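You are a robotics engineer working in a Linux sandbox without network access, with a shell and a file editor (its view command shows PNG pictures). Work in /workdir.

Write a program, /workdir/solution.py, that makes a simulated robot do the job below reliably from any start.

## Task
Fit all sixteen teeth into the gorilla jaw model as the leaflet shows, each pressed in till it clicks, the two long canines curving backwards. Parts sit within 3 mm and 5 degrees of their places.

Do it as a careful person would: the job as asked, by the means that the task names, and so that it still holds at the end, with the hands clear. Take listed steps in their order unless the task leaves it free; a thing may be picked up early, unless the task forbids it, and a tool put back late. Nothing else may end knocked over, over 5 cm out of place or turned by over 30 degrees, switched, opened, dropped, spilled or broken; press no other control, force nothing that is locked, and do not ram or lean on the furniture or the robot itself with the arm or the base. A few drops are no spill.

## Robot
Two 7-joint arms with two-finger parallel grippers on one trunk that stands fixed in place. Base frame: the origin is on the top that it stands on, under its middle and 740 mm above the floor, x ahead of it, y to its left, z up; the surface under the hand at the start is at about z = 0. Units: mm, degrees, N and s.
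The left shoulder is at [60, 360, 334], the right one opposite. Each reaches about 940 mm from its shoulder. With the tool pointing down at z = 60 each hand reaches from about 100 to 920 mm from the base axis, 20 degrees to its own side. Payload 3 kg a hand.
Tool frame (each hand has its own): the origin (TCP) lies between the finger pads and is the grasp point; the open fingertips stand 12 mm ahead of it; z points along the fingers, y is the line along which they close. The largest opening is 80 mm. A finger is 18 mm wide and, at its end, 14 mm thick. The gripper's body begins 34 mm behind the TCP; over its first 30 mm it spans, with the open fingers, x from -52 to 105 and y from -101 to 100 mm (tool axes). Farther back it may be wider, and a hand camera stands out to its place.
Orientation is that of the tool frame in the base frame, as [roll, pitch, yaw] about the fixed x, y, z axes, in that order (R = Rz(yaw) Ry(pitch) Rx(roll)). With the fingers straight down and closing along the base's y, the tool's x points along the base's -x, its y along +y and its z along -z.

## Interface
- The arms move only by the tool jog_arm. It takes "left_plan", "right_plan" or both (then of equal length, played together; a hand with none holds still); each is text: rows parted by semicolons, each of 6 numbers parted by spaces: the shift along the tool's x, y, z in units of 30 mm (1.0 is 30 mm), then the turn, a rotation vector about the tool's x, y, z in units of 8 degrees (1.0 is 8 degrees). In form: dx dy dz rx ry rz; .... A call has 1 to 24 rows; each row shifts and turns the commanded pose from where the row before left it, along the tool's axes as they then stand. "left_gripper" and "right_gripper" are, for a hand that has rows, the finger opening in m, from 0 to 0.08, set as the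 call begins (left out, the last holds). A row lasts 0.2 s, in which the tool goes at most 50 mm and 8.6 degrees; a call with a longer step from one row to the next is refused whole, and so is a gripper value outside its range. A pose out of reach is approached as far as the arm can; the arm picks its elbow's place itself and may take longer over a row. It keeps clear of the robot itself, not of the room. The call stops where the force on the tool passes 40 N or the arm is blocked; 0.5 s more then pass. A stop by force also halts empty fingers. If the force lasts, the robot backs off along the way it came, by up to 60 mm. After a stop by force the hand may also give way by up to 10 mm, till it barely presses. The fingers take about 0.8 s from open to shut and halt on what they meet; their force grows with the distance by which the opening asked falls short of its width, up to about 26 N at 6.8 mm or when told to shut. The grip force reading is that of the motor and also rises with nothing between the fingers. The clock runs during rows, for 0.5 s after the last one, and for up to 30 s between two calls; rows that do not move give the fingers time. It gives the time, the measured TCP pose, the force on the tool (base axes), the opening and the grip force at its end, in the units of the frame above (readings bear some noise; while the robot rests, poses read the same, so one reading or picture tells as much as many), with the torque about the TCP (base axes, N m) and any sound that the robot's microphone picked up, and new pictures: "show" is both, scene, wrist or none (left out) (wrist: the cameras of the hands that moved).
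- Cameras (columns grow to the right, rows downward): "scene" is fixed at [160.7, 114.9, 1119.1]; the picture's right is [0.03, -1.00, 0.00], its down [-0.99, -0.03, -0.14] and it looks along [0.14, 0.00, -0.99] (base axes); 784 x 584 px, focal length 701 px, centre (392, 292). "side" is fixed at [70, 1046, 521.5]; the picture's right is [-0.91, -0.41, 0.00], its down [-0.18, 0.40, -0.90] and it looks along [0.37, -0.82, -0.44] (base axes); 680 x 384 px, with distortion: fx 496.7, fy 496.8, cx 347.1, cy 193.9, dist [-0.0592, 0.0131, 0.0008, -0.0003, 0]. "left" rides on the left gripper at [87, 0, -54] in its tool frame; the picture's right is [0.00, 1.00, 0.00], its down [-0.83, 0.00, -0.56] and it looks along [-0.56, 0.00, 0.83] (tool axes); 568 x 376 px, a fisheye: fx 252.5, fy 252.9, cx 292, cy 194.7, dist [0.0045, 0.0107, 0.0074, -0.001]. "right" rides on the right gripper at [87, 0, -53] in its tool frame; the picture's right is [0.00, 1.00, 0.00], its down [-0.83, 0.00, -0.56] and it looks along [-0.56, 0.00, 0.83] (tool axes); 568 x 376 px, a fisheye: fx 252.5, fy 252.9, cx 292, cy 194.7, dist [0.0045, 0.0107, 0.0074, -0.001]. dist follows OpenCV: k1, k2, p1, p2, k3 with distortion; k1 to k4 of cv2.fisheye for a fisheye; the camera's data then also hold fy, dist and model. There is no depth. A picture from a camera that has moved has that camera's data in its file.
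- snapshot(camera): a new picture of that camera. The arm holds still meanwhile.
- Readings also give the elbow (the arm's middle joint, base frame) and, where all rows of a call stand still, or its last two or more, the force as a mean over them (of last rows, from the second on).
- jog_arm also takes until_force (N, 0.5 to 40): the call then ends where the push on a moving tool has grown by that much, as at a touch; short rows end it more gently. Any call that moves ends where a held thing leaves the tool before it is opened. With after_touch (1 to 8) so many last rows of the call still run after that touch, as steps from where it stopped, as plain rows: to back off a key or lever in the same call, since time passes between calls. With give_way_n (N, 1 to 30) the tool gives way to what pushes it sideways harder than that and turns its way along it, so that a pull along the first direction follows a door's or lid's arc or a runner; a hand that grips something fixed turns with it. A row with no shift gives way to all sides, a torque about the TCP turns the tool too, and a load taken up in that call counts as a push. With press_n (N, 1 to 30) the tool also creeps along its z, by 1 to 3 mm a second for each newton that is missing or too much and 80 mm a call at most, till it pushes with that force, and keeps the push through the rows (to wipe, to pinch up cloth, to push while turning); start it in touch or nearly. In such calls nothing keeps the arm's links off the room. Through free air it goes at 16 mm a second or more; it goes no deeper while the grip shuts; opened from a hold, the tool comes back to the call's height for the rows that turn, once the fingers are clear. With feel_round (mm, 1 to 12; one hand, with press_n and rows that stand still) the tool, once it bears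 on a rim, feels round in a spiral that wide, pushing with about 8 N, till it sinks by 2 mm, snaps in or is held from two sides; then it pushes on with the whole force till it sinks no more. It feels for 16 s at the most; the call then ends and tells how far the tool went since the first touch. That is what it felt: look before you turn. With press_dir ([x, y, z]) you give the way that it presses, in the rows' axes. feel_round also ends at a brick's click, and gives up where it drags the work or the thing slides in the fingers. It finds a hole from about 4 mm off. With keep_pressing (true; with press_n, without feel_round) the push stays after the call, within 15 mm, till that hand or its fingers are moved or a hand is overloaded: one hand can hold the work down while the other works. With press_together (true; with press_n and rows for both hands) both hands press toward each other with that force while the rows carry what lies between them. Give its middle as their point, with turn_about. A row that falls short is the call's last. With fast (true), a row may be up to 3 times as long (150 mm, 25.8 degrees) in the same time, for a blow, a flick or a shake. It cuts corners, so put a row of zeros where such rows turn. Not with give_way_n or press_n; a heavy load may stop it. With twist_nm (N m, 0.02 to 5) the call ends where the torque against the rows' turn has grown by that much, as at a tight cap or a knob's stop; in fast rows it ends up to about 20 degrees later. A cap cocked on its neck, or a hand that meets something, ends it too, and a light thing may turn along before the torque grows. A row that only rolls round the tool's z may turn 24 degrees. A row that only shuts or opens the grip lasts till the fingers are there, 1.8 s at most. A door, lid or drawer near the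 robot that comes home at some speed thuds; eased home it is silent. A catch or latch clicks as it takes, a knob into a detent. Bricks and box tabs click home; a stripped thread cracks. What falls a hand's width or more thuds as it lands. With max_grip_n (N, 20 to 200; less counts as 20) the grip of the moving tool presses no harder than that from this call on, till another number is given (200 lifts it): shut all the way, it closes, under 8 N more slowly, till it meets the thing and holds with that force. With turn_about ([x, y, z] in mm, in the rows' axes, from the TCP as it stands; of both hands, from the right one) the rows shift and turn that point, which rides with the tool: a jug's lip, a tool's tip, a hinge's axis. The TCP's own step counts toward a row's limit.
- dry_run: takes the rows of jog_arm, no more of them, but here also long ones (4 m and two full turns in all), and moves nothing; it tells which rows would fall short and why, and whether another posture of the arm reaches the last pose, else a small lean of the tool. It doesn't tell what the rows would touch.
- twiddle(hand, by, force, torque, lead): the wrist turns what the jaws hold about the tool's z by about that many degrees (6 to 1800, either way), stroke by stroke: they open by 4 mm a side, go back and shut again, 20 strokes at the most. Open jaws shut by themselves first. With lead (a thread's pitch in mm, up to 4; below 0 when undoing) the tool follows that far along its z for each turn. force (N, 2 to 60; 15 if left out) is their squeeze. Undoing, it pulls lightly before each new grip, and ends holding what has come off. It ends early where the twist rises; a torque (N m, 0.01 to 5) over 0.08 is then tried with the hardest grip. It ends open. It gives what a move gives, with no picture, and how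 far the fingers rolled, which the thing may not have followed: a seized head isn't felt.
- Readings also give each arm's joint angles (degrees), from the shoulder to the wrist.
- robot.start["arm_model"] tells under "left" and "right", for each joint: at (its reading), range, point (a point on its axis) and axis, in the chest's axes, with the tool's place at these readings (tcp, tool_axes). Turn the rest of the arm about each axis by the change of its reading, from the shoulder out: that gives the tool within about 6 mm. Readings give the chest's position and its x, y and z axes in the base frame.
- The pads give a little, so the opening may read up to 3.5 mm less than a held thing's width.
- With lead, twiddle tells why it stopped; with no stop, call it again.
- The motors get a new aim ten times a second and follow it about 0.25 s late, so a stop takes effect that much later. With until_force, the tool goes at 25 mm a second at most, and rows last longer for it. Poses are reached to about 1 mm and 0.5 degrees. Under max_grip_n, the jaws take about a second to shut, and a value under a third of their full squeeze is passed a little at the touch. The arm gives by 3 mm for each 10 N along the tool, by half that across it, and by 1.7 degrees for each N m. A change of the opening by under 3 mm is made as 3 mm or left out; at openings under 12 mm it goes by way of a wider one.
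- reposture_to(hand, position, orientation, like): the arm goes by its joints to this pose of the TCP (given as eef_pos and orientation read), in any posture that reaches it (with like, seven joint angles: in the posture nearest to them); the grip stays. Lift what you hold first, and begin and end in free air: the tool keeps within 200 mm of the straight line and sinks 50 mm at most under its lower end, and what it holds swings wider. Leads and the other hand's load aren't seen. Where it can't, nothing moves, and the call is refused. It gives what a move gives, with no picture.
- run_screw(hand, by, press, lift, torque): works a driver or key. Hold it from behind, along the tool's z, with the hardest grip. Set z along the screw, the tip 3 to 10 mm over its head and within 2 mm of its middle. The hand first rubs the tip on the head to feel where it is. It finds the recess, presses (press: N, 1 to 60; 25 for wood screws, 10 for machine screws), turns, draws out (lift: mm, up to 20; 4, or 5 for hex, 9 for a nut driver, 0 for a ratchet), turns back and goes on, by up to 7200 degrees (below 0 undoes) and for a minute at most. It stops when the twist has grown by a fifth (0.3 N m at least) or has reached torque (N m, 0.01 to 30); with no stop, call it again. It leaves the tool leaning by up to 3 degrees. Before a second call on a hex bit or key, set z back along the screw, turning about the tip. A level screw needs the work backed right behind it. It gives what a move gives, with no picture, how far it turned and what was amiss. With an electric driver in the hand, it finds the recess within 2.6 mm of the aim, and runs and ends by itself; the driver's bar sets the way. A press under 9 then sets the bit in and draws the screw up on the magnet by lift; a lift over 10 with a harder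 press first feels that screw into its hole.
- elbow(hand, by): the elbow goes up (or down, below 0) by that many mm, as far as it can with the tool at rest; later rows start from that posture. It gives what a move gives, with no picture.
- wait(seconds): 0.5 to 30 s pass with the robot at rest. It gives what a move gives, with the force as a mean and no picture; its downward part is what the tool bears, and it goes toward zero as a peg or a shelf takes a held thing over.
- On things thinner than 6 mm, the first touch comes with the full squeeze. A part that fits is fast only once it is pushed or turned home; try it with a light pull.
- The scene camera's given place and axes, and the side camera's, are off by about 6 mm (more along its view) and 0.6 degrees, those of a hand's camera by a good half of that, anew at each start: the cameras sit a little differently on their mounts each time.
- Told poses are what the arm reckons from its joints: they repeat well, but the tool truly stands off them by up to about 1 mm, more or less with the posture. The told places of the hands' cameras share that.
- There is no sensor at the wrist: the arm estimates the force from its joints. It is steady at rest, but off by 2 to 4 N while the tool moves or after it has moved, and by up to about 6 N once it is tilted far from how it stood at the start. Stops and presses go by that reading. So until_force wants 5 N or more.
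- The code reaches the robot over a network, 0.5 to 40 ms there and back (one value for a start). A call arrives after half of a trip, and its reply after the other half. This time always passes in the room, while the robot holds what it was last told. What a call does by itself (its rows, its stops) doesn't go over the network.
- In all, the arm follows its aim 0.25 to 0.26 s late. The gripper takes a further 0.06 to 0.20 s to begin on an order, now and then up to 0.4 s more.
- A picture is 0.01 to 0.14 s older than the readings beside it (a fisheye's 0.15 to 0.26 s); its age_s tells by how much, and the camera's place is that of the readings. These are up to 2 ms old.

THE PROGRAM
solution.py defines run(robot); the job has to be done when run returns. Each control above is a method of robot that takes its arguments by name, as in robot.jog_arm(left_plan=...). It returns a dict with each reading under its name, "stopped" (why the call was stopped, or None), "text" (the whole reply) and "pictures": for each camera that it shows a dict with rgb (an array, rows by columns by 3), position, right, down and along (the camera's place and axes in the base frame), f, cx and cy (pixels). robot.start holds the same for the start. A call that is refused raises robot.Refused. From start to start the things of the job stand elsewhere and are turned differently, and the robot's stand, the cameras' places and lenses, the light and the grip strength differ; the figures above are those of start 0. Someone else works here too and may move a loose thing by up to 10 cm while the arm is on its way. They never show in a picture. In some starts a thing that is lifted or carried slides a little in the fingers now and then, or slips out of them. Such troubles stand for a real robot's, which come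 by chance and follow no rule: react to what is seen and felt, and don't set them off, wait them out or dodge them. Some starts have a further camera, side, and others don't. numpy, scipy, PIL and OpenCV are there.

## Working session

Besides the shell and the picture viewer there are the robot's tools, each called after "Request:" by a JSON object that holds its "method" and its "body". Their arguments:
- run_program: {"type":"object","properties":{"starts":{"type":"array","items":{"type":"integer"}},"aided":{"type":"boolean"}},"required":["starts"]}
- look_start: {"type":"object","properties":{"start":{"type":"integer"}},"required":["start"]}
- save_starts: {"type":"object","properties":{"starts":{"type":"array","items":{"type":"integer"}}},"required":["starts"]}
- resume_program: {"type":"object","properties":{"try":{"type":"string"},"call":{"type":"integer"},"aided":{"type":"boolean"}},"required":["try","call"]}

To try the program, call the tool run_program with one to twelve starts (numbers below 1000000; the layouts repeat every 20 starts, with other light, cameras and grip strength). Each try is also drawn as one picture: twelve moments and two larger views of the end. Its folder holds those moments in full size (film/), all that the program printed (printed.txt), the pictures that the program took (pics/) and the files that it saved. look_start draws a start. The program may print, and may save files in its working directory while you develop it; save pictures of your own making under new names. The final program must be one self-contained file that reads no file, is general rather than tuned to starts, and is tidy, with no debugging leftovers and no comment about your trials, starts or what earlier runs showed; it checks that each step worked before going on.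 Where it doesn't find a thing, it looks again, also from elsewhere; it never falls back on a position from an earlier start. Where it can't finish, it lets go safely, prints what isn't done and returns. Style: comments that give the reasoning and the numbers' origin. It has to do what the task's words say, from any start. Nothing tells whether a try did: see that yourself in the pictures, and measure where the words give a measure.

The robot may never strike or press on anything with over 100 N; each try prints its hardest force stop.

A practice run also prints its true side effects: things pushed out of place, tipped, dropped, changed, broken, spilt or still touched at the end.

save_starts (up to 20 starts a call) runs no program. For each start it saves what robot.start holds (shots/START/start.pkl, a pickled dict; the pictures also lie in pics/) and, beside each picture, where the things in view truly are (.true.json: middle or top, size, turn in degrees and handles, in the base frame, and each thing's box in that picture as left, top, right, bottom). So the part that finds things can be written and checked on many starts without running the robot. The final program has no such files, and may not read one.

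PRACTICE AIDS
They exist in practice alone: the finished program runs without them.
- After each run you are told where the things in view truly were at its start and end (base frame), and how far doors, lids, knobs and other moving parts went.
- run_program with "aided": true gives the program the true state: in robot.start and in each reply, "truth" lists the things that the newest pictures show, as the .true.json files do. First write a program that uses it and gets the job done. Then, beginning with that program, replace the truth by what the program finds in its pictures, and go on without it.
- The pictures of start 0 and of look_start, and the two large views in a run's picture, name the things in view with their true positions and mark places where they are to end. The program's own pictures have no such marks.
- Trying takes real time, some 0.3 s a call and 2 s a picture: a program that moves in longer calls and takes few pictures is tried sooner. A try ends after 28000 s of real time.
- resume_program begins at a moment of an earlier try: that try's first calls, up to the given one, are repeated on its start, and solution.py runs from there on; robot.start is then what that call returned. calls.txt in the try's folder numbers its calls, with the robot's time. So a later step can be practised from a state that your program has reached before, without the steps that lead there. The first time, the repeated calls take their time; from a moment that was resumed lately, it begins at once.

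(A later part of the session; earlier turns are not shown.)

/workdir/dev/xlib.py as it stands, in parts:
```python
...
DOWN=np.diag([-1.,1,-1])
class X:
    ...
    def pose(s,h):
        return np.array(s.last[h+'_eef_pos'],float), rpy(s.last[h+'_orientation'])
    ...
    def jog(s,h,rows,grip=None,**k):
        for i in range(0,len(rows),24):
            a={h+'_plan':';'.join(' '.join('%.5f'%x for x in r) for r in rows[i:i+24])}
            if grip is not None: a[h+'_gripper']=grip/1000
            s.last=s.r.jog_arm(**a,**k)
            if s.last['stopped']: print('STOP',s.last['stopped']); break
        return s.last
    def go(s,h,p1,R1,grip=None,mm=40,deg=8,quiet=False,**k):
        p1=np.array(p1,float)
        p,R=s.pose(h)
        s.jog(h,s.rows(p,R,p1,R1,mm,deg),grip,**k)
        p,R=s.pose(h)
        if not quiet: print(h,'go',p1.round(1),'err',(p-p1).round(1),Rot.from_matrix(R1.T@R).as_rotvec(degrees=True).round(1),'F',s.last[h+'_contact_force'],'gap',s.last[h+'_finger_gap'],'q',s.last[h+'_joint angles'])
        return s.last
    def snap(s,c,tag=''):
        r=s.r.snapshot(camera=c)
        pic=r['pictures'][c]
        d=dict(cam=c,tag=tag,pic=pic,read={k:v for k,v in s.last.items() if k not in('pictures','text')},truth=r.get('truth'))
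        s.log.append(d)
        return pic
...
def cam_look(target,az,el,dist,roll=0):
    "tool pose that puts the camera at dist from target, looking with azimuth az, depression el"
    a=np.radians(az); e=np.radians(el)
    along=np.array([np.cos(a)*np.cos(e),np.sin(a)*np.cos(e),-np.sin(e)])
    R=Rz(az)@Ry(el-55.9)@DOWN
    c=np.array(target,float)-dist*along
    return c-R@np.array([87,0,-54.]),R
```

View /workdir/v/a.png

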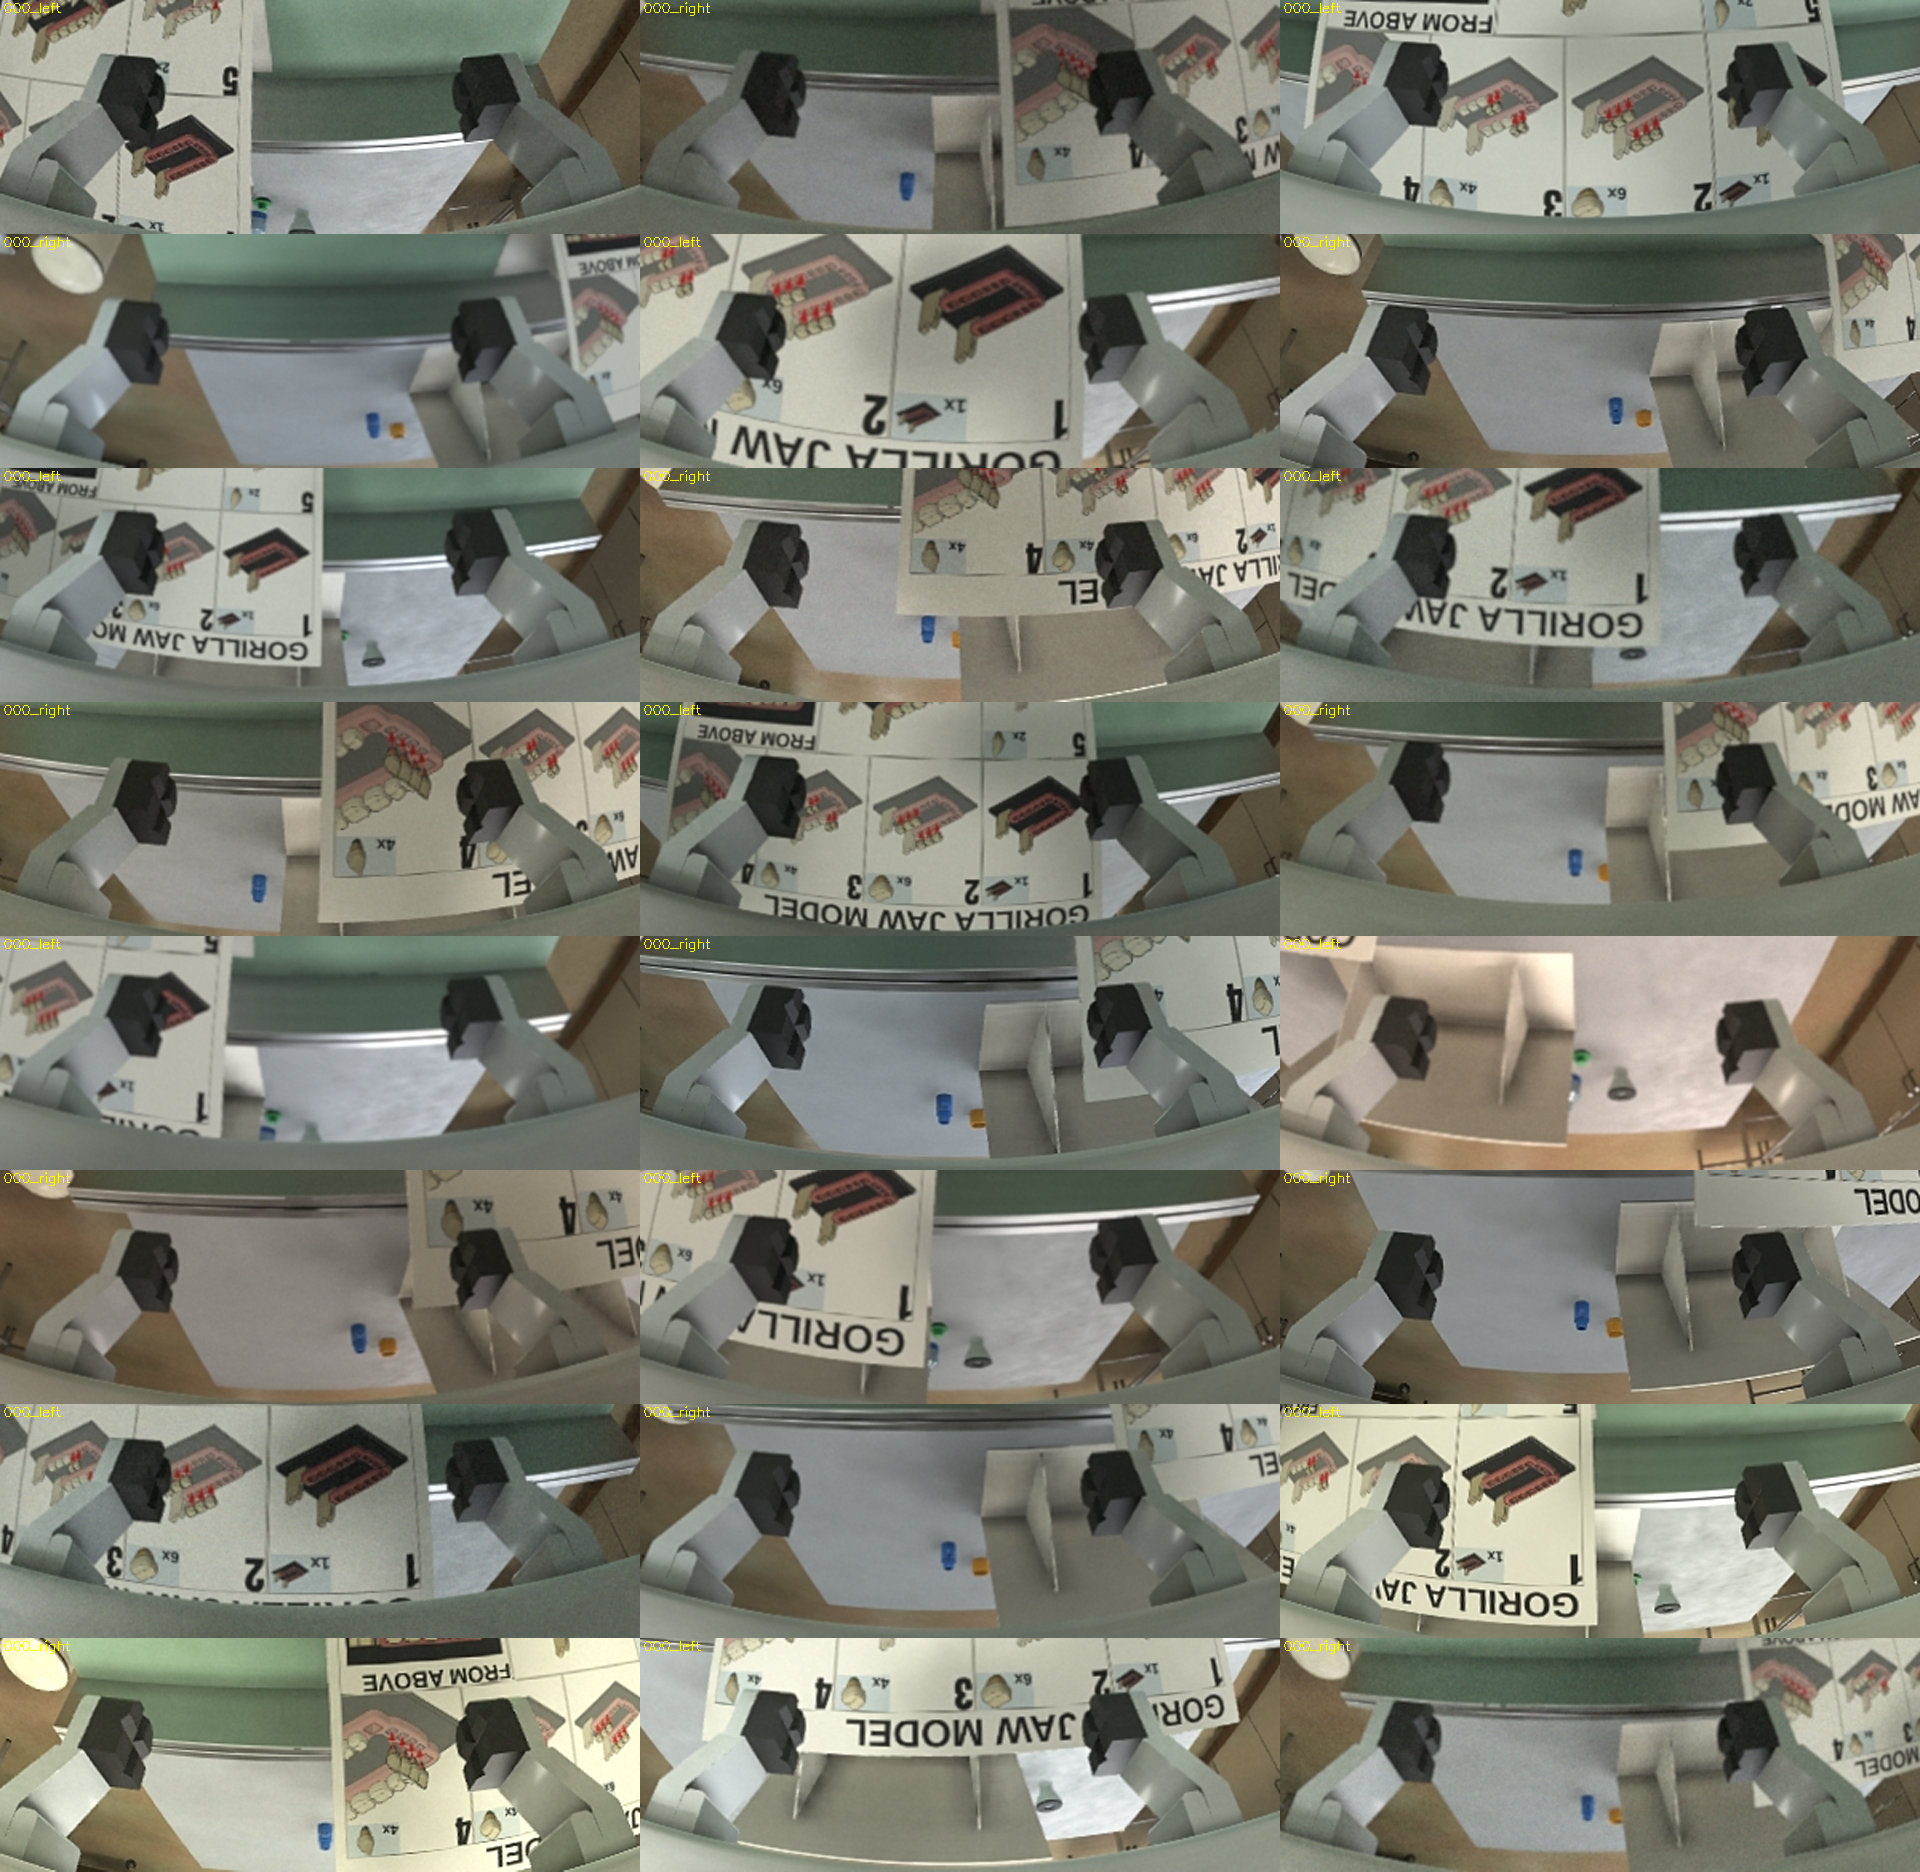

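View /workdir/v/b.png

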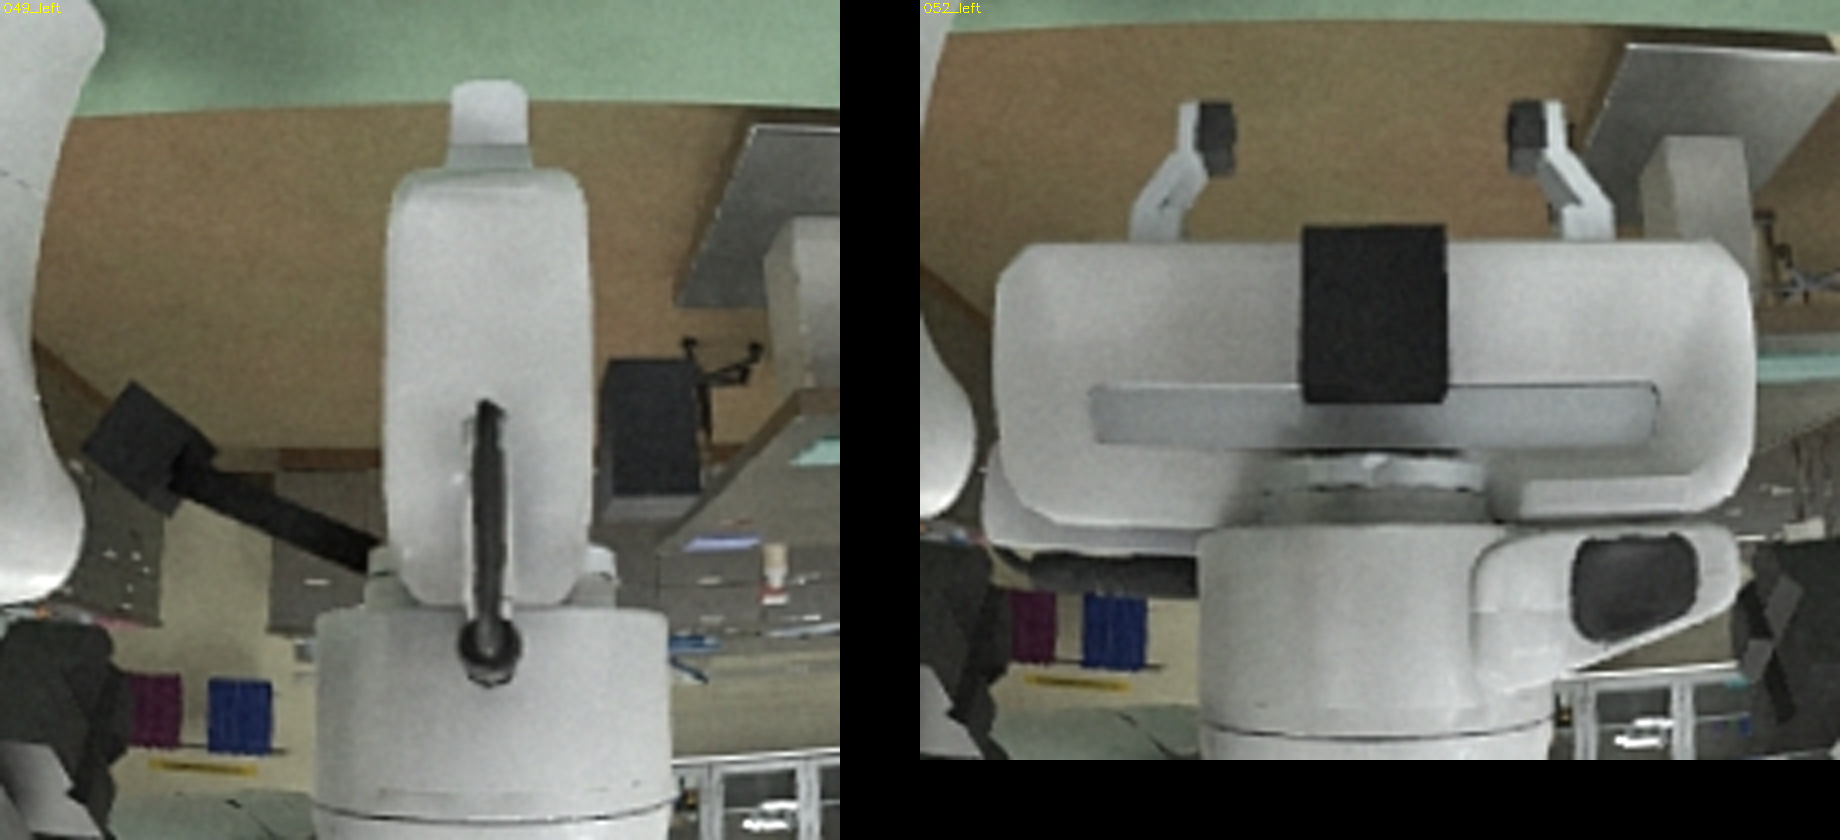

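```bash
cd /workdir; python3 -c "
import pickle, numpy as np
from scipy.spatial.transform import Rotation as Rot
np.set_printoptions(precision=3,suppress=True,linewidth=200)
L=pickle.load(open('runs/002_start0/log.pkl','rb'))
for d in L:
    h=d['cam']
    if h not in('left','right'): continue
    s=d['read']; c=d['pic']
    R=Rot.from_euler('xyz',s[h+'_orientation'],degrees=True).as_matrix(); p=np.array(s[h+'_eef_pos'])
    print(h,p,(R.T@(c['position']-p)).round(1), R.T@c['along'], R.T@c['right'],c['age_s'])
print(L[0]['read'])
"
```

```text
right [567.9 119.8 238.6] [ 87.   -1.  -54.2] [-0.563  0.002  0.826] [ 0.001  1.    -0.001] 0.245
right [567.8 219.7 240.8] [ 87.1  -0.9 -54. ] [-0.563  0.001  0.826] [-0.     1.    -0.002] 0.237
right [620.1 170.2 256.6] [ 87.   -0.9 -54.1] [-0.563  0.001  0.826] [ 0.001  1.    -0.   ] 0.252
right [293.2 147.1 168.3] [ 87.   -0.9 -54. ] [-0.563  0.     0.827] [ 0.001  1.    -0.   ] 0.241
right [350.7 148.5 124.6] [ 87.2  -1.1 -53.8] [-0.563  0.     0.826] [0.002 1.    0.001] 0.233
right [280.1 138.1 124.5] [ 87.   -0.9 -53.5] [-0.563  0.001  0.826] [ 0.001  1.    -0.   ] 0.248
right [252.  124.  153.6] [ 87.8  -0.2 -53.7] [-0.564  0.     0.826] [ 0.  1. -0.] 0.235
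right [260.5  70.5 164.9] [ 87.6   0.8 -53.7] [-0.563 -0.001  0.826] [0.001 1.    0.002] 0.229
right [349.9 155.3 109.9] [ 87.6   0.4 -53.7] [-0.563 -0.001  0.827] [0.002 1.    0.002] 0.23
right [455.3  90.8  70.6] [ 87.2  -1.1 -53.9] [-0.563  0.001  0.826] [ 0.001  1.    -0.001] 0.24
right [532.9  44.4  71.2] [ 87.1  -1.  -53.9] [-0.563 -0.     0.826] [0. 1. 0.] 0.237
right [ 523.8 -125.3   71.6] [ 86.9  -1.  -53.8] [-0.564  0.001  0.826] [ 0.001  1.    -0.001] 0.236
right [ 277.1 -150.2   70.3] [ 87.1  -0.9 -54. ] [-0.562  0.001  0.827] [0.001 1.    0.   ] 0.237
right [319.3 -26.9  66.3] [ 87.  -1. -54.] [-0.563  0.001  0.827] [ 0.     1.    -0.001] 0.236
right [ 400.6 -100.6  100.5] [ 86.9  -1.  -54. ] [-0.564  0.001  0.826] [ 0.002  1.    -0.   ] 0.232
left [398.8  60.7 433.8] [ 86.1   1.2 -54.2] [-0.562  0.001  0.827] [-0.001  1.    -0.001] 0.218
left [398.9  61.2 433.8] [ 86.2   1.  -54.3] [-0.561  0.001  0.828] [ 0.     1.    -0.001] 0.219
{'stopped': None, 'time_s': 4.5, 'left_eef_pos': [449.9, 450.1, 299.9], 'left_orientation': [179.9, -0.2, -179.9], 'left_contact_force': [-0.3, -0.4, 0.0], 'left_moment': [-0.07, -0.03, 0.11], 'left_finger_gap': 80.0, 'left_gripper_force': 0.1, 'left_joint angles': [-12.2, -23.5, -0.8, 148.0, -0.5, 55.6, -12.5], 'left_elbow': [10.1, 349.8, 656.9], 'right_eef_pos': [567.9, 119.8, 238.6], 'right_orientation': [-179.7, 20.6, -179.7], 'right_contact_force': [1.6, 0.3, -0.5], 'right_moment': [-0.05, 0.07, -0.13], 'right_finger_gap': 80.0, 'right_gripper_force': 0.0, 'right_joint angles': [39.6, 25.4, 6.6, 101.7, -26.9, 41.4, 63.5], 'right_elbow': [214.9, -219.0, 584.1], "right joints allow a turn about the tool's z of": [60.0, -290.0], 'chest position': [-0.1, 0.0, 334.1], 'chest axes': [[1.0, 0.0, 0.0], [0.0, 1.0, 0.0], [0.0, 0.0, 1.0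]], 'truth': [{'name': 'gorilla jaw model', 'centre': [263.0, 138.0, 47.0], 'size': [190.0, 260.0, 94.0], 'yaw': 99.0, 'tilt': 0, 'foot_top_z': [0.0, 94.0]}, {'name': 'molar tooth', 'centre': [323.0, 343.0, 11.0], 'size': [26.0, 29.0, 34.0], 'yaw': 59.0, 'tilt': 75, 'foot_top_z': [-6.0, 29.0]}, {'name': 'incisor tooth', 'centre': [472.0, 367.0, 7.0], 'size': [16.0, 17.0, 40.0], 'yaw': 156.0, 'tilt': 86, 'foot_top_z': [-2.0, 17.0]}, {'name': 'canine tooth', 'centre': [468.0, 590.0, 11.0], 'size': [24.0, 26.0, 64.0], 'yaw': 41.0, 'tilt': 96, 'foot_top_z': [-5.0, 27.0]}, {'name': 'premolar tooth', 'centre': [476.0, 393.0, 10.0], 'size': [23.0, 21.0, 37.0], 'yaw': 3.0, 'tilt': 78, 'foot_top_z': [-5.0, 24.0]}, {'name': 'molar tooth', 'centre': [302.0, 430.0, 12.0], 'size': [26.0, 29.0, 34.0], 'yaw': 6.0, 'tilt': 70, 'foot_top_z': [-7.0, 32.0]}, {'name': 'incisor tooth', 'centre': [530.0, 376.0, 9.0], 'size': [16.0, 17.0, 40.0], 'yaw': 90.0, 'tilt': 94, 'foot_top_z': [-2.0, 19.0]}, {'name': 'molar tooth', 'centre': [339.0, 498.0, 12.0], 'size': [26.0, 29.0, 34.0], 'yaw': -173.0, 'tilt': 70, 'foot_top_z': [-7.0, 32.0]}, {'name': 'premolar tooth', 'centre': [511.0, 264.0, 10.0], 'size': [23.0, 21.0, 37.0], 'yaw': 136.0, 'tilt': 78, 'foot_top_z': [-5.0, 24.0]}, {'name': 'molar tooth', 'centre': [335.0, -188.0, 11.0], 'size': [26.0, 29.0, 34.0], 'yaw': -134.0, 'tilt': 66, 'foot_top_z': [-8.0, 30.0]}, {'name': 'premolar tooth', 'centre': [277.0, -150.0, 10.0], 'size': [23.0, 21.0, 37.0], 'yaw': 123.0, 'tilt': 78, 'foot_top_z': [-5.0, 24.0]}, {'name': 'incisor tooth', 'centre': [319.0, -27.0, 7.0], 'size': [16.0, 17.0, 40.0], 'yaw': 150.0, 'tilt': 86, 'foot_top_z': [-2.0, 17.0]}, {'name': 'molar tooth', 'centre': [524.0, -125.0, 11.0], 'size': [26.0, 29.0, 34.0], 'yaw': -16.0, 'tilt':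 66, 'foot_top_z': [-8.0, 30.0]}, {'name': 'premolar tooth', 'centre': [515.0, -202.0, 10.0], 'size': [23.0, 21.0, 37.0], 'yaw': -57.0, 'tilt': 78, 'foot_top_z': [-5.0, 24.0]}, {'name': 'canine tooth', 'centre': [455.0, 91.0, 11.0], 'size': [24.0, 26.0, 64.0], 'yaw': 175.0, 'tilt': 96, 'foot_top_z': [-5.0, 27.0]}, {'name': 'molar tooth', 'centre': [533.0, 44.0, 11.0], 'size': [26.0, 29.0, 34.0], 'yaw': 162.0, 'tilt': 66, 'foot_top_z': [-8.0, 30.0]}]}
```

```bash
cd /workdir; cat > dev/geo.py <<'EOF'
import numpy as np, cv2, pickle
from scipy.spatial.transform import Rotation as Rot
np.set_printoptions(precision=3,suppress=True,linewidth=200)
def rpy(o): return Rot.from_euler('xyz', o, degrees=True).as_matrix()
def rv(v): return Rot.from_rotvec(np.radians(np.asarray(v,float))).as_matrix()
def Rz(a): return rv([0,0,a])
def Ry(a): return rv([0,a,0])
def Rx(a): return rv([a,0,0])
class Cam:
    def __init__(s,pic,corr=None):
        s.pic=pic; s.rgb=pic['rgb']
        s.R0=Rot.from_matrix(np.array([pic['right'],pic['down'],pic['along']]).T).as_matrix(); s.p0=np.array(pic['position'],float)
        s.set(np.zeros(6) if corr is None else corr)
        s.f=np.array([pic['f'],pic.get('fy',pic['f'])]); s.c=np.array([pic['cx'],pic['cy']]); s.k=pic.get('dist'); s.model=pic.get('model')
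    def set(s,c):
        s.p=s.p0+s.R0@c[:3]; s.R=s.R0@rv(c[3:6])
    def proj(s,P):
        q=(np.asarray(P,float)-s.p)@s.R
        if s.model=='fisheye':
            r=np.hypot(q[...,0],q[...,1])+1e-9; t=np.arctan2(r,q[...,2]); t2=t*t; k=s.k
            d=t*(1+t2*(k[0]+t2*(k[1]+t2*(k[2]+t2*k[3]))))
            return q[...,:2]*(d/r)[...,None]*s.f+s.c
        return q[...,:2]/q[...,2:]*s.f+s.c
    def ray(s,uv):
        m=(np.asarray(uv,float)-s.c)/s.f
        if s.model=='fisheye':
            d=np.hypot(m[...,0],m[...,1])+1e-9; t=d.copy(); k=s.k
            for _ in range(8):
                t2=t*t; t=d/(1+t2*(k[0]+t2*(k[1]+t2*(k[2]+t2*k[3]))))
            q=np.concatenate([m*(np.sin(t)/d)[...,None],np.cos(t)[...,None]],-1)
        else:
            q=np.concatenate([m,np.ones(m.shape[:-1]+(1,))],-1); q/=np.linalg.norm(q,axis=-1,keepdims=True)
        return q@s.R.T
    def at(s,uv,z):
        d=s.ray(uv); return s.p+d*((z-s.p[2])/d[...,2])[...,None]
    def ortho(s,o,R,xr,yr,res):
        xs=np.arange(xr[0],xr[1],res); ys=np.arange(yr[0],yr[1],res)
        X,Y=np.meshgrid(xs,ys); P=np.asarray(o)+X[...,None]*R[:,0]+Y[...,None]*R[:,1]
        uv=s.proj(P).astype(np.float32)
        return cv2.remap(s.rgb,uv[...,0],uv[...,1],cv2.INTER_CUBIC)
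def save(n,im): cv2.imwrite(n,np.ascontiguousarray(np.clip(im,0,255).astype(np.uint8)[...,::-1]) if im.ndim==3 else np.clip(im,0,255).astype(np.uint8))
def tile(ims,cols):
    H=max(i.shape[0] for i in ims); W=max(i.shape[1] for i in ims)
    rows=(len(ims)+cols-1)//cols
    m=np.zeros((rows*H,cols*W,3),np.uint8)
    for k,i in enumerate(ims): m[k//cols*H:k//cols*H+i.shape[0],k%cols*W:k%cols*W+i.shape[1]]=i if i.ndim==3 else i[...,None]
    return m
EOF
cat > dev/t1.py <<'EOF'
from geo import *
L=pickle.load(open('../runs/002_start0/log.pkl','rb'))
J=[Cam(d['pic']) for d in L if d['tag']=='jaw']
best=[]
for z in range(30,50,1):
    ims=np.array([c.ortho([263,138,z],Rz(99),(-75,75),(-120,70),1).astype(float) for c in J[:4]])
    best.append((z,np.abs(ims-ims.mean(0)).mean().round(2)))
print(best)
z=min(best,key=lambda b:b[1])[0]
save('../v/a.png',tile([c.ortho([263,138,z],Rz(99),(-100,100),(-140,140),1/3) for c in J],3))
EOF
cd dev; python3 t1.py
```

```text
[(30, np.float64(17.56)), (31, np.float64(17.38)), (32, np.float64(17.2)), (33, np.float64(17.02)), (34, np.float64(16.86)), (35, np.float64(16.68)), (36, np.float64(16.52)), (37, np.float64(16.34)), (38, np.float64(16.16)), (39, np.float64(15.99)), (40, np.float64(15.82)), (41, np.float64(15.65)), (42, np.float64(15.49)), (43, np.float64(15.34)), (44, np.float64(15.22)), (45, np.float64(15.13)), (46, np.float64(15.08)), (47, np.float64(15.06)), (48, np.float64(15.08)), (49, np.float64(15.16))]
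```

View /workdir/v/a.png

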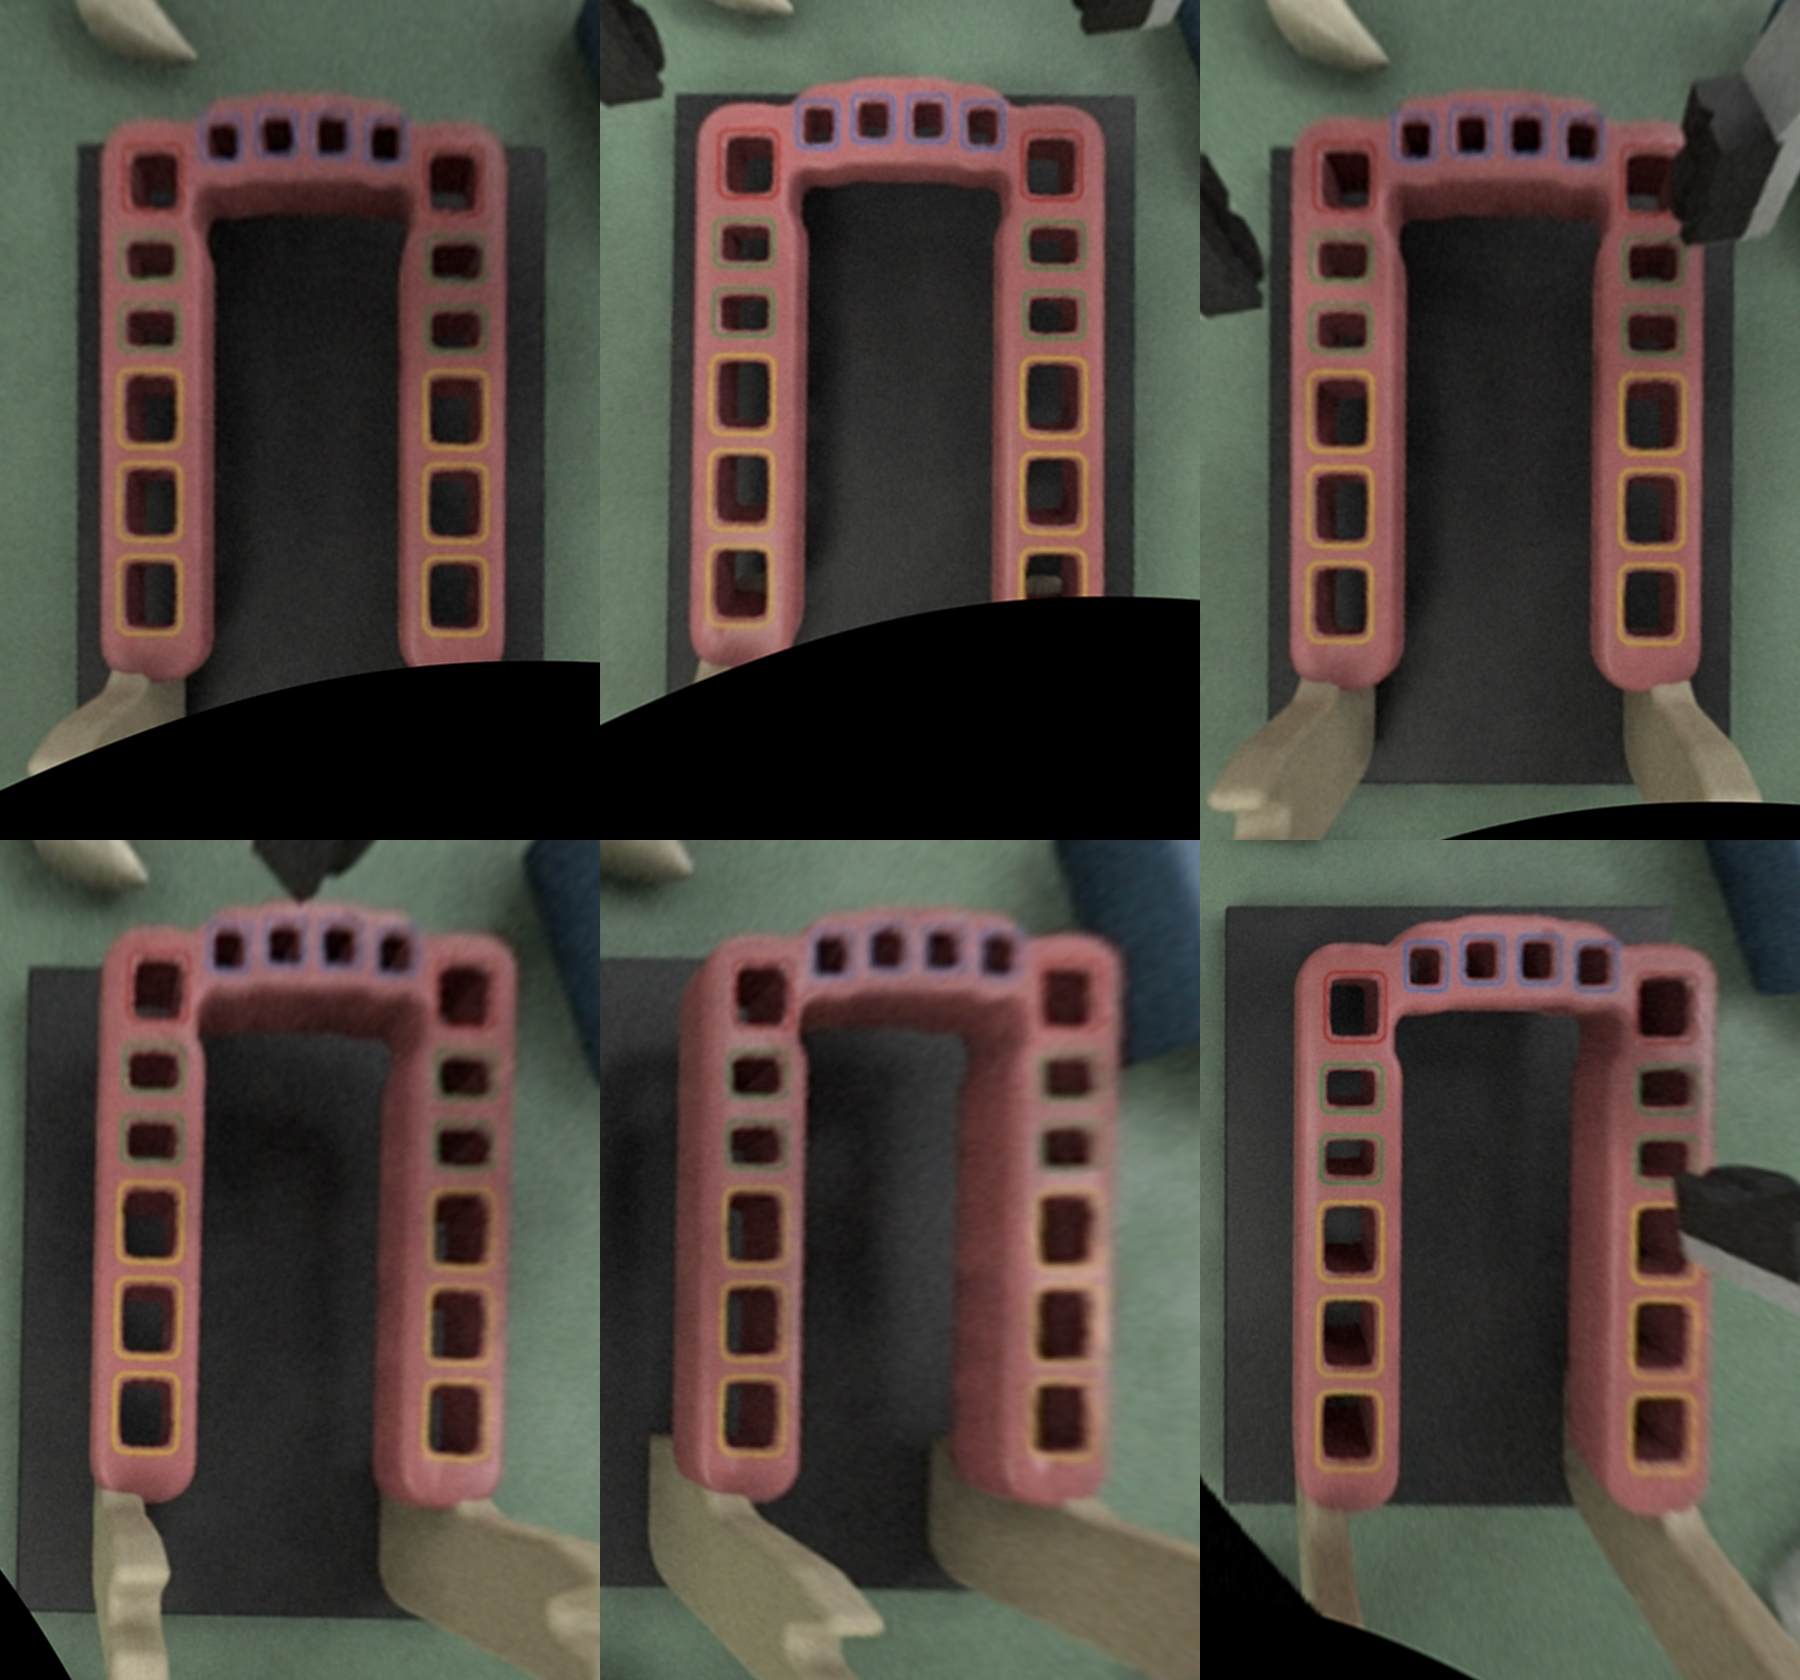

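```bash
cd /workdir; cat > dev/kin.py <<'EOF'
class Kin:
    def __init__(s,start,h):
        m=start['arm_model'][h]; C=np.array(start['chest axes']).T; c=np.array(start['chest position'])
        s.q0=np.array(m['at']); s.lo,s.hi=np.array(m['range']).T
        s.pt=np.array(m['point'])@C.T+c; a=np.array(m['axis'])@C.T; s.ax=a/np.linalg.norm(a,axis=1)[:,None]
        s.tcp=C@m['tcp']+c; s.R=Rot.from_matrix(C@np.array(m['tool_axes']).T).as_matrix()
        s.K=np.array([[[0,-z,y],[z,0,-x],[-y,x,0]] for x,y,z in s.ax]); s.K2=s.K@s.K
    def fk(s,q):
        d=np.radians(q-s.q0); E=np.eye(3)+np.sin(d)[:,None,None]*s.K+(1-np.cos(d))[:,None,None]*s.K2
        R=np.eye(3); t=np.zeros(3); P=np.empty((7,3)); A=np.empty((7,3))
        for i in range(7):
            P[i]=R@s.pt[i]+t; A[i]=R@s.ax[i]
            R=R@E[i]; t=P[i]-R@s.pt[i]
        return R@s.tcp+t,R@s.R,P,A
    def ik(s,p,R,q,it=30):
        q=np.array(q,float); mid=(s.lo+s.hi)/2; half=(s.hi-s.lo)/2
        for _ in range(it):
            p0,R0,P,A=s.fk(q)
            e=np.r_[(p-p0)/300,cv2.Rodrigues(R@R0.T)[0][:,0]]
            J=np.vstack([np.cross(A,p0-P).T/300,A.T])
            Ji=J.T@np.linalg.inv(J@J.T+1e-3*np.eye(6))
            u=(q-mid)/half; g=-0.3*u**5
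            dq=np.degrees(Ji@e+g-Ji@(J@g))
            dq*=min(1,25/(abs(dq).max()+1e-9)); q=np.clip(q+dq,s.lo,s.hi)
            if abs(e).max()<2e-3 and abs(dq).max()<0.5: break
        return q,abs(e).max()<5e-3,min((q-s.lo).min(),(s.hi-q).min())
EOF
cat > dev/t2.py <<'EOF'
from geo import *
exec(open('kin.py').read())
s=pickle.load(open('../shots/0/start.pkl','rb'))
L=pickle.load(open('../runs/002_start0/log.pkl','rb'))
for d in L:
    h=d['cam']
    if h not in('left','right'): continue
    k=Kin(s,h); r=d['read']
    p,R,_,_=k.fk(np.array(r[h+'_joint angles']))
    print(h,p-r[h+'_eef_pos'],Rot.from_matrix(R.T@rpy(r[h+'_orientation'])).as_rotvec(degrees=True), k.ik(np.array(r[h+'_eef_pos']),rpy(r[h+'_orientation']),k.q0)[0].round(0), r[h+'_joint angles'])
EOF
cd dev; python3 t2.py
cat > e2.py <<'EOF'
HAND=np.array([[x,y,z] for x in(-10,10) for y in(-55,-40,40,55) for z in (12,)]+[[x,y,-36] for x in(-25,25) for y in np.linspace(-102,102,9)]+[[x,y,-34] for x in(-52,) for y in(-20,20)]+[[x,y,z] for x,z in((85,-34),(105,-52)) for y in(-22,22)],float)
def run(robot):
    x=X(robot); h='left'; k=Kin(robot.start,h)
    x.go('right',[350,-450,300],DOWN)
    # does the aim persist between calls?
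    for i in range(4):
        r=x.jog(h,[np.zeros(6)]); print(r['left_eef_pos'],r['left_orientation'])
    for i in range(6):
        r=x.jog(h,[np.array([0,0.3/30,0,0,0,0])]); print(r['left_eef_pos'],r['left_orientation'])
    print(r['text'])
    def clear(p,R):
        W=HAND@R.T+p
        q=(W-[263,138,0])@Rz(99)
        hz=np.where((abs(q[:,0])<90)&(abs(q[:,1])<140),np.where(q[:,1]>60,100,52),32)
        hz=np.maximum(hz,np.where((W[:,0]>590)&(W[:,1]<420),(W[:,0]-590)*2+30,0))
        return (W[:,2]-hz).min()
    def view(t,az,el,d,tag):
        while True:
            p,R=cam_look(t,az,el,d)
            if clear(p,R)>0: break
            d+=5
            if d>260: return
        q,ok,m=k.ik(p,R,k.q0)
        if not ok or m<8: return
        p0,R0=x.pose(h)
        x.go(h,[p0[0],p0[1],max(p0[2],200)],R0,quiet=True)
        try: x.last=robot.reposture_to(hand=h,position=[p[0],p[1],max(p[2],200)],orientation=list(Rot.from_matrix(R).as_euler('xyz',degrees=True)),like=list(q))
        except robot.Refused as e: print('refused',e); return
        x.go(h,p,R,quiet=True); x.snap(h,tag); print(tag,az,el,d,x.last['time_s'],(x.pose(h)[0]-p).round(1))
    for az,el in [(0,56),(0,85),(60,70),(120,56),(-60,56),(-120,70),(-90,40),(-90,85),(-140,40),(-30,35)]:
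        view([290,142,45],az,el,150,'jaw')
    for az,el in [(0,56),(0,85),(90,70),(-90,56),(-45,30),(150,60)]:
        view([400,390,25],az,el,130,'rackL')
    for az,el in [(0,56),(0,85),(-90,56),(-45,35)]:
        view([400,-125,25],az,el,130,'rackR')
    for tag,t in [('can',[468,590,11]),('mol70',[339,498,12]),('inc94',[530,376,9]),('pre',[511,264,10]),('mol66',[533,44,11]),('inc86',[319,-27,7])]:
        for az in (-135,-90,-45,0,45,90,135):
            for el in ((35,80) if az%90==0 else (50,)):
                view(t,az,el,70,tag)
    x.save()
EOF
cat xlib.py kin.py e2.py > ../solution.py
```

```text
right [ 0.595 -0.452  0.822] [ 0.037  0.031 -0.007] [ 43.  25.   3. 102. -24.  41.  62.] [39.6, 25.4, 6.6, 101.7, -26.9, 41.4, 63.5]
right [ 0.126 -0.362  0.136] [ 0.022  0.025 -0.041] [ 49.  39.   4.  79. -24.  51.  65.] [46.3, 39.0, 7.1, 79.1, -26.6, 51.7, 66.5]
right [-0.093 -0.54   0.469] [-0.048 -0.005  0.061] [ 43.  37.   3.  80. -22.  49.  58.] [40.5, 37.1, 7.1, 80.4, -24.7, 50.1, 59.1]
right [-0.159 -0.104  0.14 ] [-0.078 -0.056  0.053] [ 48.  16.  17. 125.  -7.  40.  70.] [44.7, 16.0, 20.7, 125.2, -8.6, 40.1, 71.0]
right [-0.498  0.25   0.246] [-0.046 -0.016  0.114] [ 41.  29.  16. 111.  11.  53.  48.] [34.3, 30.4, 23.6, 110.7, 5.8, 52.2, 51.7]
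right [-0.66  -0.016 -0.325] [-0.027 -0.085 -0.084] [ 45.  23.  18. 121.  13.  47.  52.] [36.5, 24.2, 26.3, 121.6, 8.3, 46.1, 55.4]
right [ 0.751 -0.069  0.135] [ 0.028  0.073 -0.098] [ 46.  14.  22. 130.  -7.  42.  13.] [36.2, 15.3, 31.8, 129.8, -11.3, 41.9, 16.2]
right [-0.114 -0.306 -0.391] [-0.025 -0.005 -0.004] [ 46.   2.  19. 149.  12.  20. -36.] [24.7, 2.3, 40.1, 148.8, 10.0, 19.6, -34.4]
right [ 0.034 -0.104  0.104] [ 0.003 -0.002 -0.036] [ 43.  29.  18. 115. -17.  42. -18.] [36.3, 30.1, 25.5, 114.7, -21.8, 43.4, -14.1]
right [-0.197 -0.317 -0.135] [ 0.027  0.005 -0.028] [ 41.  32.   7. 116.  -7.  32.  54.] [35.3, 32.8, 13.2, 115.7, -13.3, 32.8, 57.9]
right [-0.303 -0.073  0.282] [-0.016  0.013  0.005] [ 35.  35.   5. 110.  -5.  35.  43.] [28.6, 35.5, 12.1, 110.2, -11.5, 35.7, 47.8]
right [0.033 0.382 0.237] [0.007 0.083 0.056] [ 25.  23.   2. 133.  -1.  24.  28.] [15.8, 23.0, 10.0, 132.9, -9.5, 24.4, 33.5]
right [0.073 0.57  0.425] [0.027 0.024 0.069] [ 32.   1.  11. 173.  -2.   6.  45.] [23.0, 0.8, 20.2, 172.5, -3.0, 6.5, 46.1]
right [ 0.107 -0.216  0.151] [ 0.025 -0.     0.022] [ 40.  14.  10. 151.  -9.  16.  58.] [26.7, 14.8, 21.5, 150.6, -18.9, 16.7, 65.7]
right [-0.126  0.333  0.271] [0.024 0.038 0.028] [ 31.   8.   6. 151.  -2.  21.  38.] [13.6, 8.5, 22.1, 150.9, -8.0, 21.4, 42.9]
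left [ 0.325 -0.488  0.13 ] [-0.005  0.05  -0.046] [ 34. -30.  -1. 141.  37.  54. -76.] [38.5, -30.4, -5.2, 141.4, 34.5, 52.8, -73.9]
left [ 0.273 -0.111 -0.018] [-0.011 -0.043 -0.046] [ 34. -30.  -1. 141.  37.  54. -76.] [38.4, -30.5, -5.2, 141.5, 34.5, 52.8, -73.9]
```

Request:
{"method": "run_program", "body": {"starts": [0]}}

```text
start 0: the program ran to its end; ended at 340 s after 259 calls; force stops 0; side effects: none; picture: runs/003_start0/film.png
truly, at the start (base frame, mm): gorilla jaw model middle [263.0, 138.0, 47.0], turned 99.0 degrees; molar tooth middle [323.0, 343.0, 11.0], turned 59.0 degrees; incisor tooth middle [472.0, 367.0, 7.0], turned 156.0 degrees; canine tooth middle [468.0, 590.0, 11.0], turned 41.0 degrees; premolar tooth middle [476.0, 393.0, 10.0], turned 3.0 degrees; molar tooth middle [302.0, 430.0, 12.0], turned 6.0 degrees; incisor tooth middle [530.0, 376.0, 9.0], turned 90.0 degrees; molar tooth middle [339.0, 498.0, 12.0], turned -173.0 degrees; premolar tooth middle [511.0, 264.0, 10.0], turned 136.0 degrees; molar tooth middle [335.0, -188.0, 11.0], turned -134.0 degrees; premolar tooth middle [277.0, -150.0, 10.0], turned 123.0 degrees; incisor tooth middle [319.0, -27.0, 7.0], turned 150.0 degrees; molar tooth middle [524.0, -125.0, 11.0], turned -16.0 degrees; premolar tooth middle [515.0, -202.0, 10.0], turned -57.0 degrees; canine tooth middle [455.0, 91.0, 11.0], turned 175.0 degrees; molar tooth middle [533.0, 44.0, 11.0], turned 162.0 degrees
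truly, at the end (base frame, mm): gorilla jaw model middle [263.0, 138.0, 47.0], turned 99.0 degrees; molar tooth middle [323.0, 343.0, 11.0], turned 59.0 degrees; incisor tooth middle [472.0, 367.0, 7.0], turned 156.0 degrees; canine tooth middle [468.0, 590.0, 11.0], turned 41.0 degrees; premolar tooth middle [476.0, 393.0, 10.0], turned 3.0 degrees; molar tooth middle [302.0, 430.0, 12.0], turned 6.0 degrees; incisor tooth middle [530.0, 376.0, 9.0], turned 90.0 degrees; molar tooth middle [339.0, 498.0, 12.0], turned -173.0 degrees; premolar tooth middle [511.0, 264.0, 10.0], turned 136.0 degrees; molar tooth middle [335.0, -188.0, 11.0], turned -134.0 degrees; premolar tooth middle [277.0, -150.0, 10.0], turned 123.0 degrees; incisor tooth middle [319.0, -27.0, 7.0], turned 150.0 degrees; molar tooth middle [524.0, -125.0, 11.0], turned -16.0 degrees; premolar tooth middle [515.0, -202.0, 10.0], turned -57.0 degrees; canine tooth middle [455.0, 91.0, 11.0], turned 175.0 degrees; molar tooth middle [533.0, 44.0, 11.0], turned 162.0 degrees
ut the tool's z of: [200.0, -130.0]
chest position: [-0.1, 0.0, 334.1]
chest axes: [[1.0, 0.0, 0.0], [0.0, 1.0, 0.0], [0.0, 0.0, 1.0]]
jaw 0 85 150 14.4 [ 0.2  0.3 -0.5]
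jaw -90 85 150 18.5 [-0.3  0.3 -0. ]
rackL 0 56 130 22.7 [-0.6 -0.3 -0.6]
rackL 0 85 130 26.8 [ 0.1  0.6 -0.4]
rackL 90 70 130 31.5 [-0.2  0.3  0.1]
rackL -45 30 130 38.2 [ 0.1  0.  -0.4]
rackR 0 56 130 45.1 [ 0.1  0.6 -0.4]
rackR 0 85 130 49.1 [-0.4 -0.7 -0.1]
rackR -90 56 130 54.1 [ 0.  -0.7 -1.4]
rackR -45 35 130 59.0 [ 0.1 -0.3 -0.9]
can -135 50 105 66.7 [ 0.3  0.4 -0.1]
can -90 35 100 70.7 [ 0.6  0.4 -0.8]
can -90 80 125 75.5 [ 0.3 -0.2 -0.2]
can -45 50 105 80.2 [ 0.6 -0.  -0.3]
can 0 35 100 84.5 [ 0.3 -0.1 -0.7]
can 0 80 125 89.0 [-1.2 -1.  -0.2]
can 45 50 105 93.3 [1.2 0.5 0.5]
can 90 35 100 98.4 [-0.5  1.  -0.2]
can 90 80 125 103.3 [-0.5  0.  -0.2]
can 135 50 105 109.5 [ 0.2  0.2 -0.1]
mol70 -90 35 95 117.9 [-0.5 -0.5 -0.7]
mol70 -90 80 125 123.1 [-0.4 -1.2 -0.4]
mol70 -45 50 105 129.5 [ 0.4 -1.1  0.2]
mol70 0 80 125 134.6 [-0.2 -0.7  0.3]
mol70 90 80 125 139.1 [ 1.3  0.7 -0.5]
inc94 -135 50 110 146.5 [ 0.2  0.  -0.5]
inc94 -90 35 145 150.3 [ 1.   0.1 -0.4]
inc94 -90 80 170 154.9 [ 0.3 -0.8 -0.7]
inc94 -45 50 115 159.1 [-0.2  0.4  0.1]
inc94 0 35 100 164.3 [-0.5  0.4  0.5]
inc94 0 80 165 169.1 [-0.  -0.4  0.1]
inc94 45 50 130 173.4 [ 0.6 -0.  -0. ]
inc94 90 35 175 179.3 [-0.3  1.2  0. ]
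inc94 90 80 150 186.0 [0.8 0.6 1.5]
inc94 135 50 110 192.6 [-0.1  0.2  0.3]
pre -135 50 105 202.1 [-0.7  0.1  0.5]
pre -90 35 110 206.2 [ 0.1  0.8 -1.2]
pre -90 80 135 212.4 [-0.2  1.   0.5]
pre -45 50 105 217.5 [-1.1 -0.9 -0.2]
pre 0 35 100 222.5 [0.2 0.5 0.7]
pre 0 80 135 227.3 [ 0.3  0.3 -0.7]
pre 45 50 105 232.0 [-0.1  0.2  0.2]
pre 90 35 110 239.5 [-0.6 -0.2  0.6]
pre 90 80 135 247.0 [-0.1 -0.2 -0.6]
pre 135 50 105 252.8 [ 0.2  0.9 -0.3]
mol66 -135 50 105 261.0 [ 0.3 -0.2  1. ]
mol66 -90 35 185 264.8 [-0.1  0.6 -0.5]
mol66 -90 80 175 269.2 [ 0.2 -0.  -0.5]
mol66 -45 50 130 273.2 [ 0.2 -0.1 -0.7]
mol66 0 35 100 278.6 [ 1.1 -0.2 -0.2]
mol66 0 80 165 283.4 [ 0.2 -0.4 -0.2]
mol66 45 50 130 287.7 [ 0.1  0.3 -0.4]
mol66 90 35 185 292.3 [ 1.   0.7 -0.6]
mol66 90 80 175 297.2 [ 0.3 -0.3  0.1]
inc86 -135 50 110 304.4 [-0.3 -0.6  0. ]
inc86 -90 35 105 308.8 [-0.3  0.4 -0.2]
inc86 -90 80 130 313.8 [-0.1  0.1  0.4]
inc86 -45 50 110 318.4 [ 0.6 -0.3 -0.5]
inc86 0 35 105 324.2 [-0.1 -0.3 -0.2]
inc86 0 80 130 329.0 [-0.1  0.  -0.1]
inc86 45 50 110 334.1 [-0.2 -0.4 -0.4]
inc86 90 80 130 339.6 [-0.6  0.6 -0.4]
```

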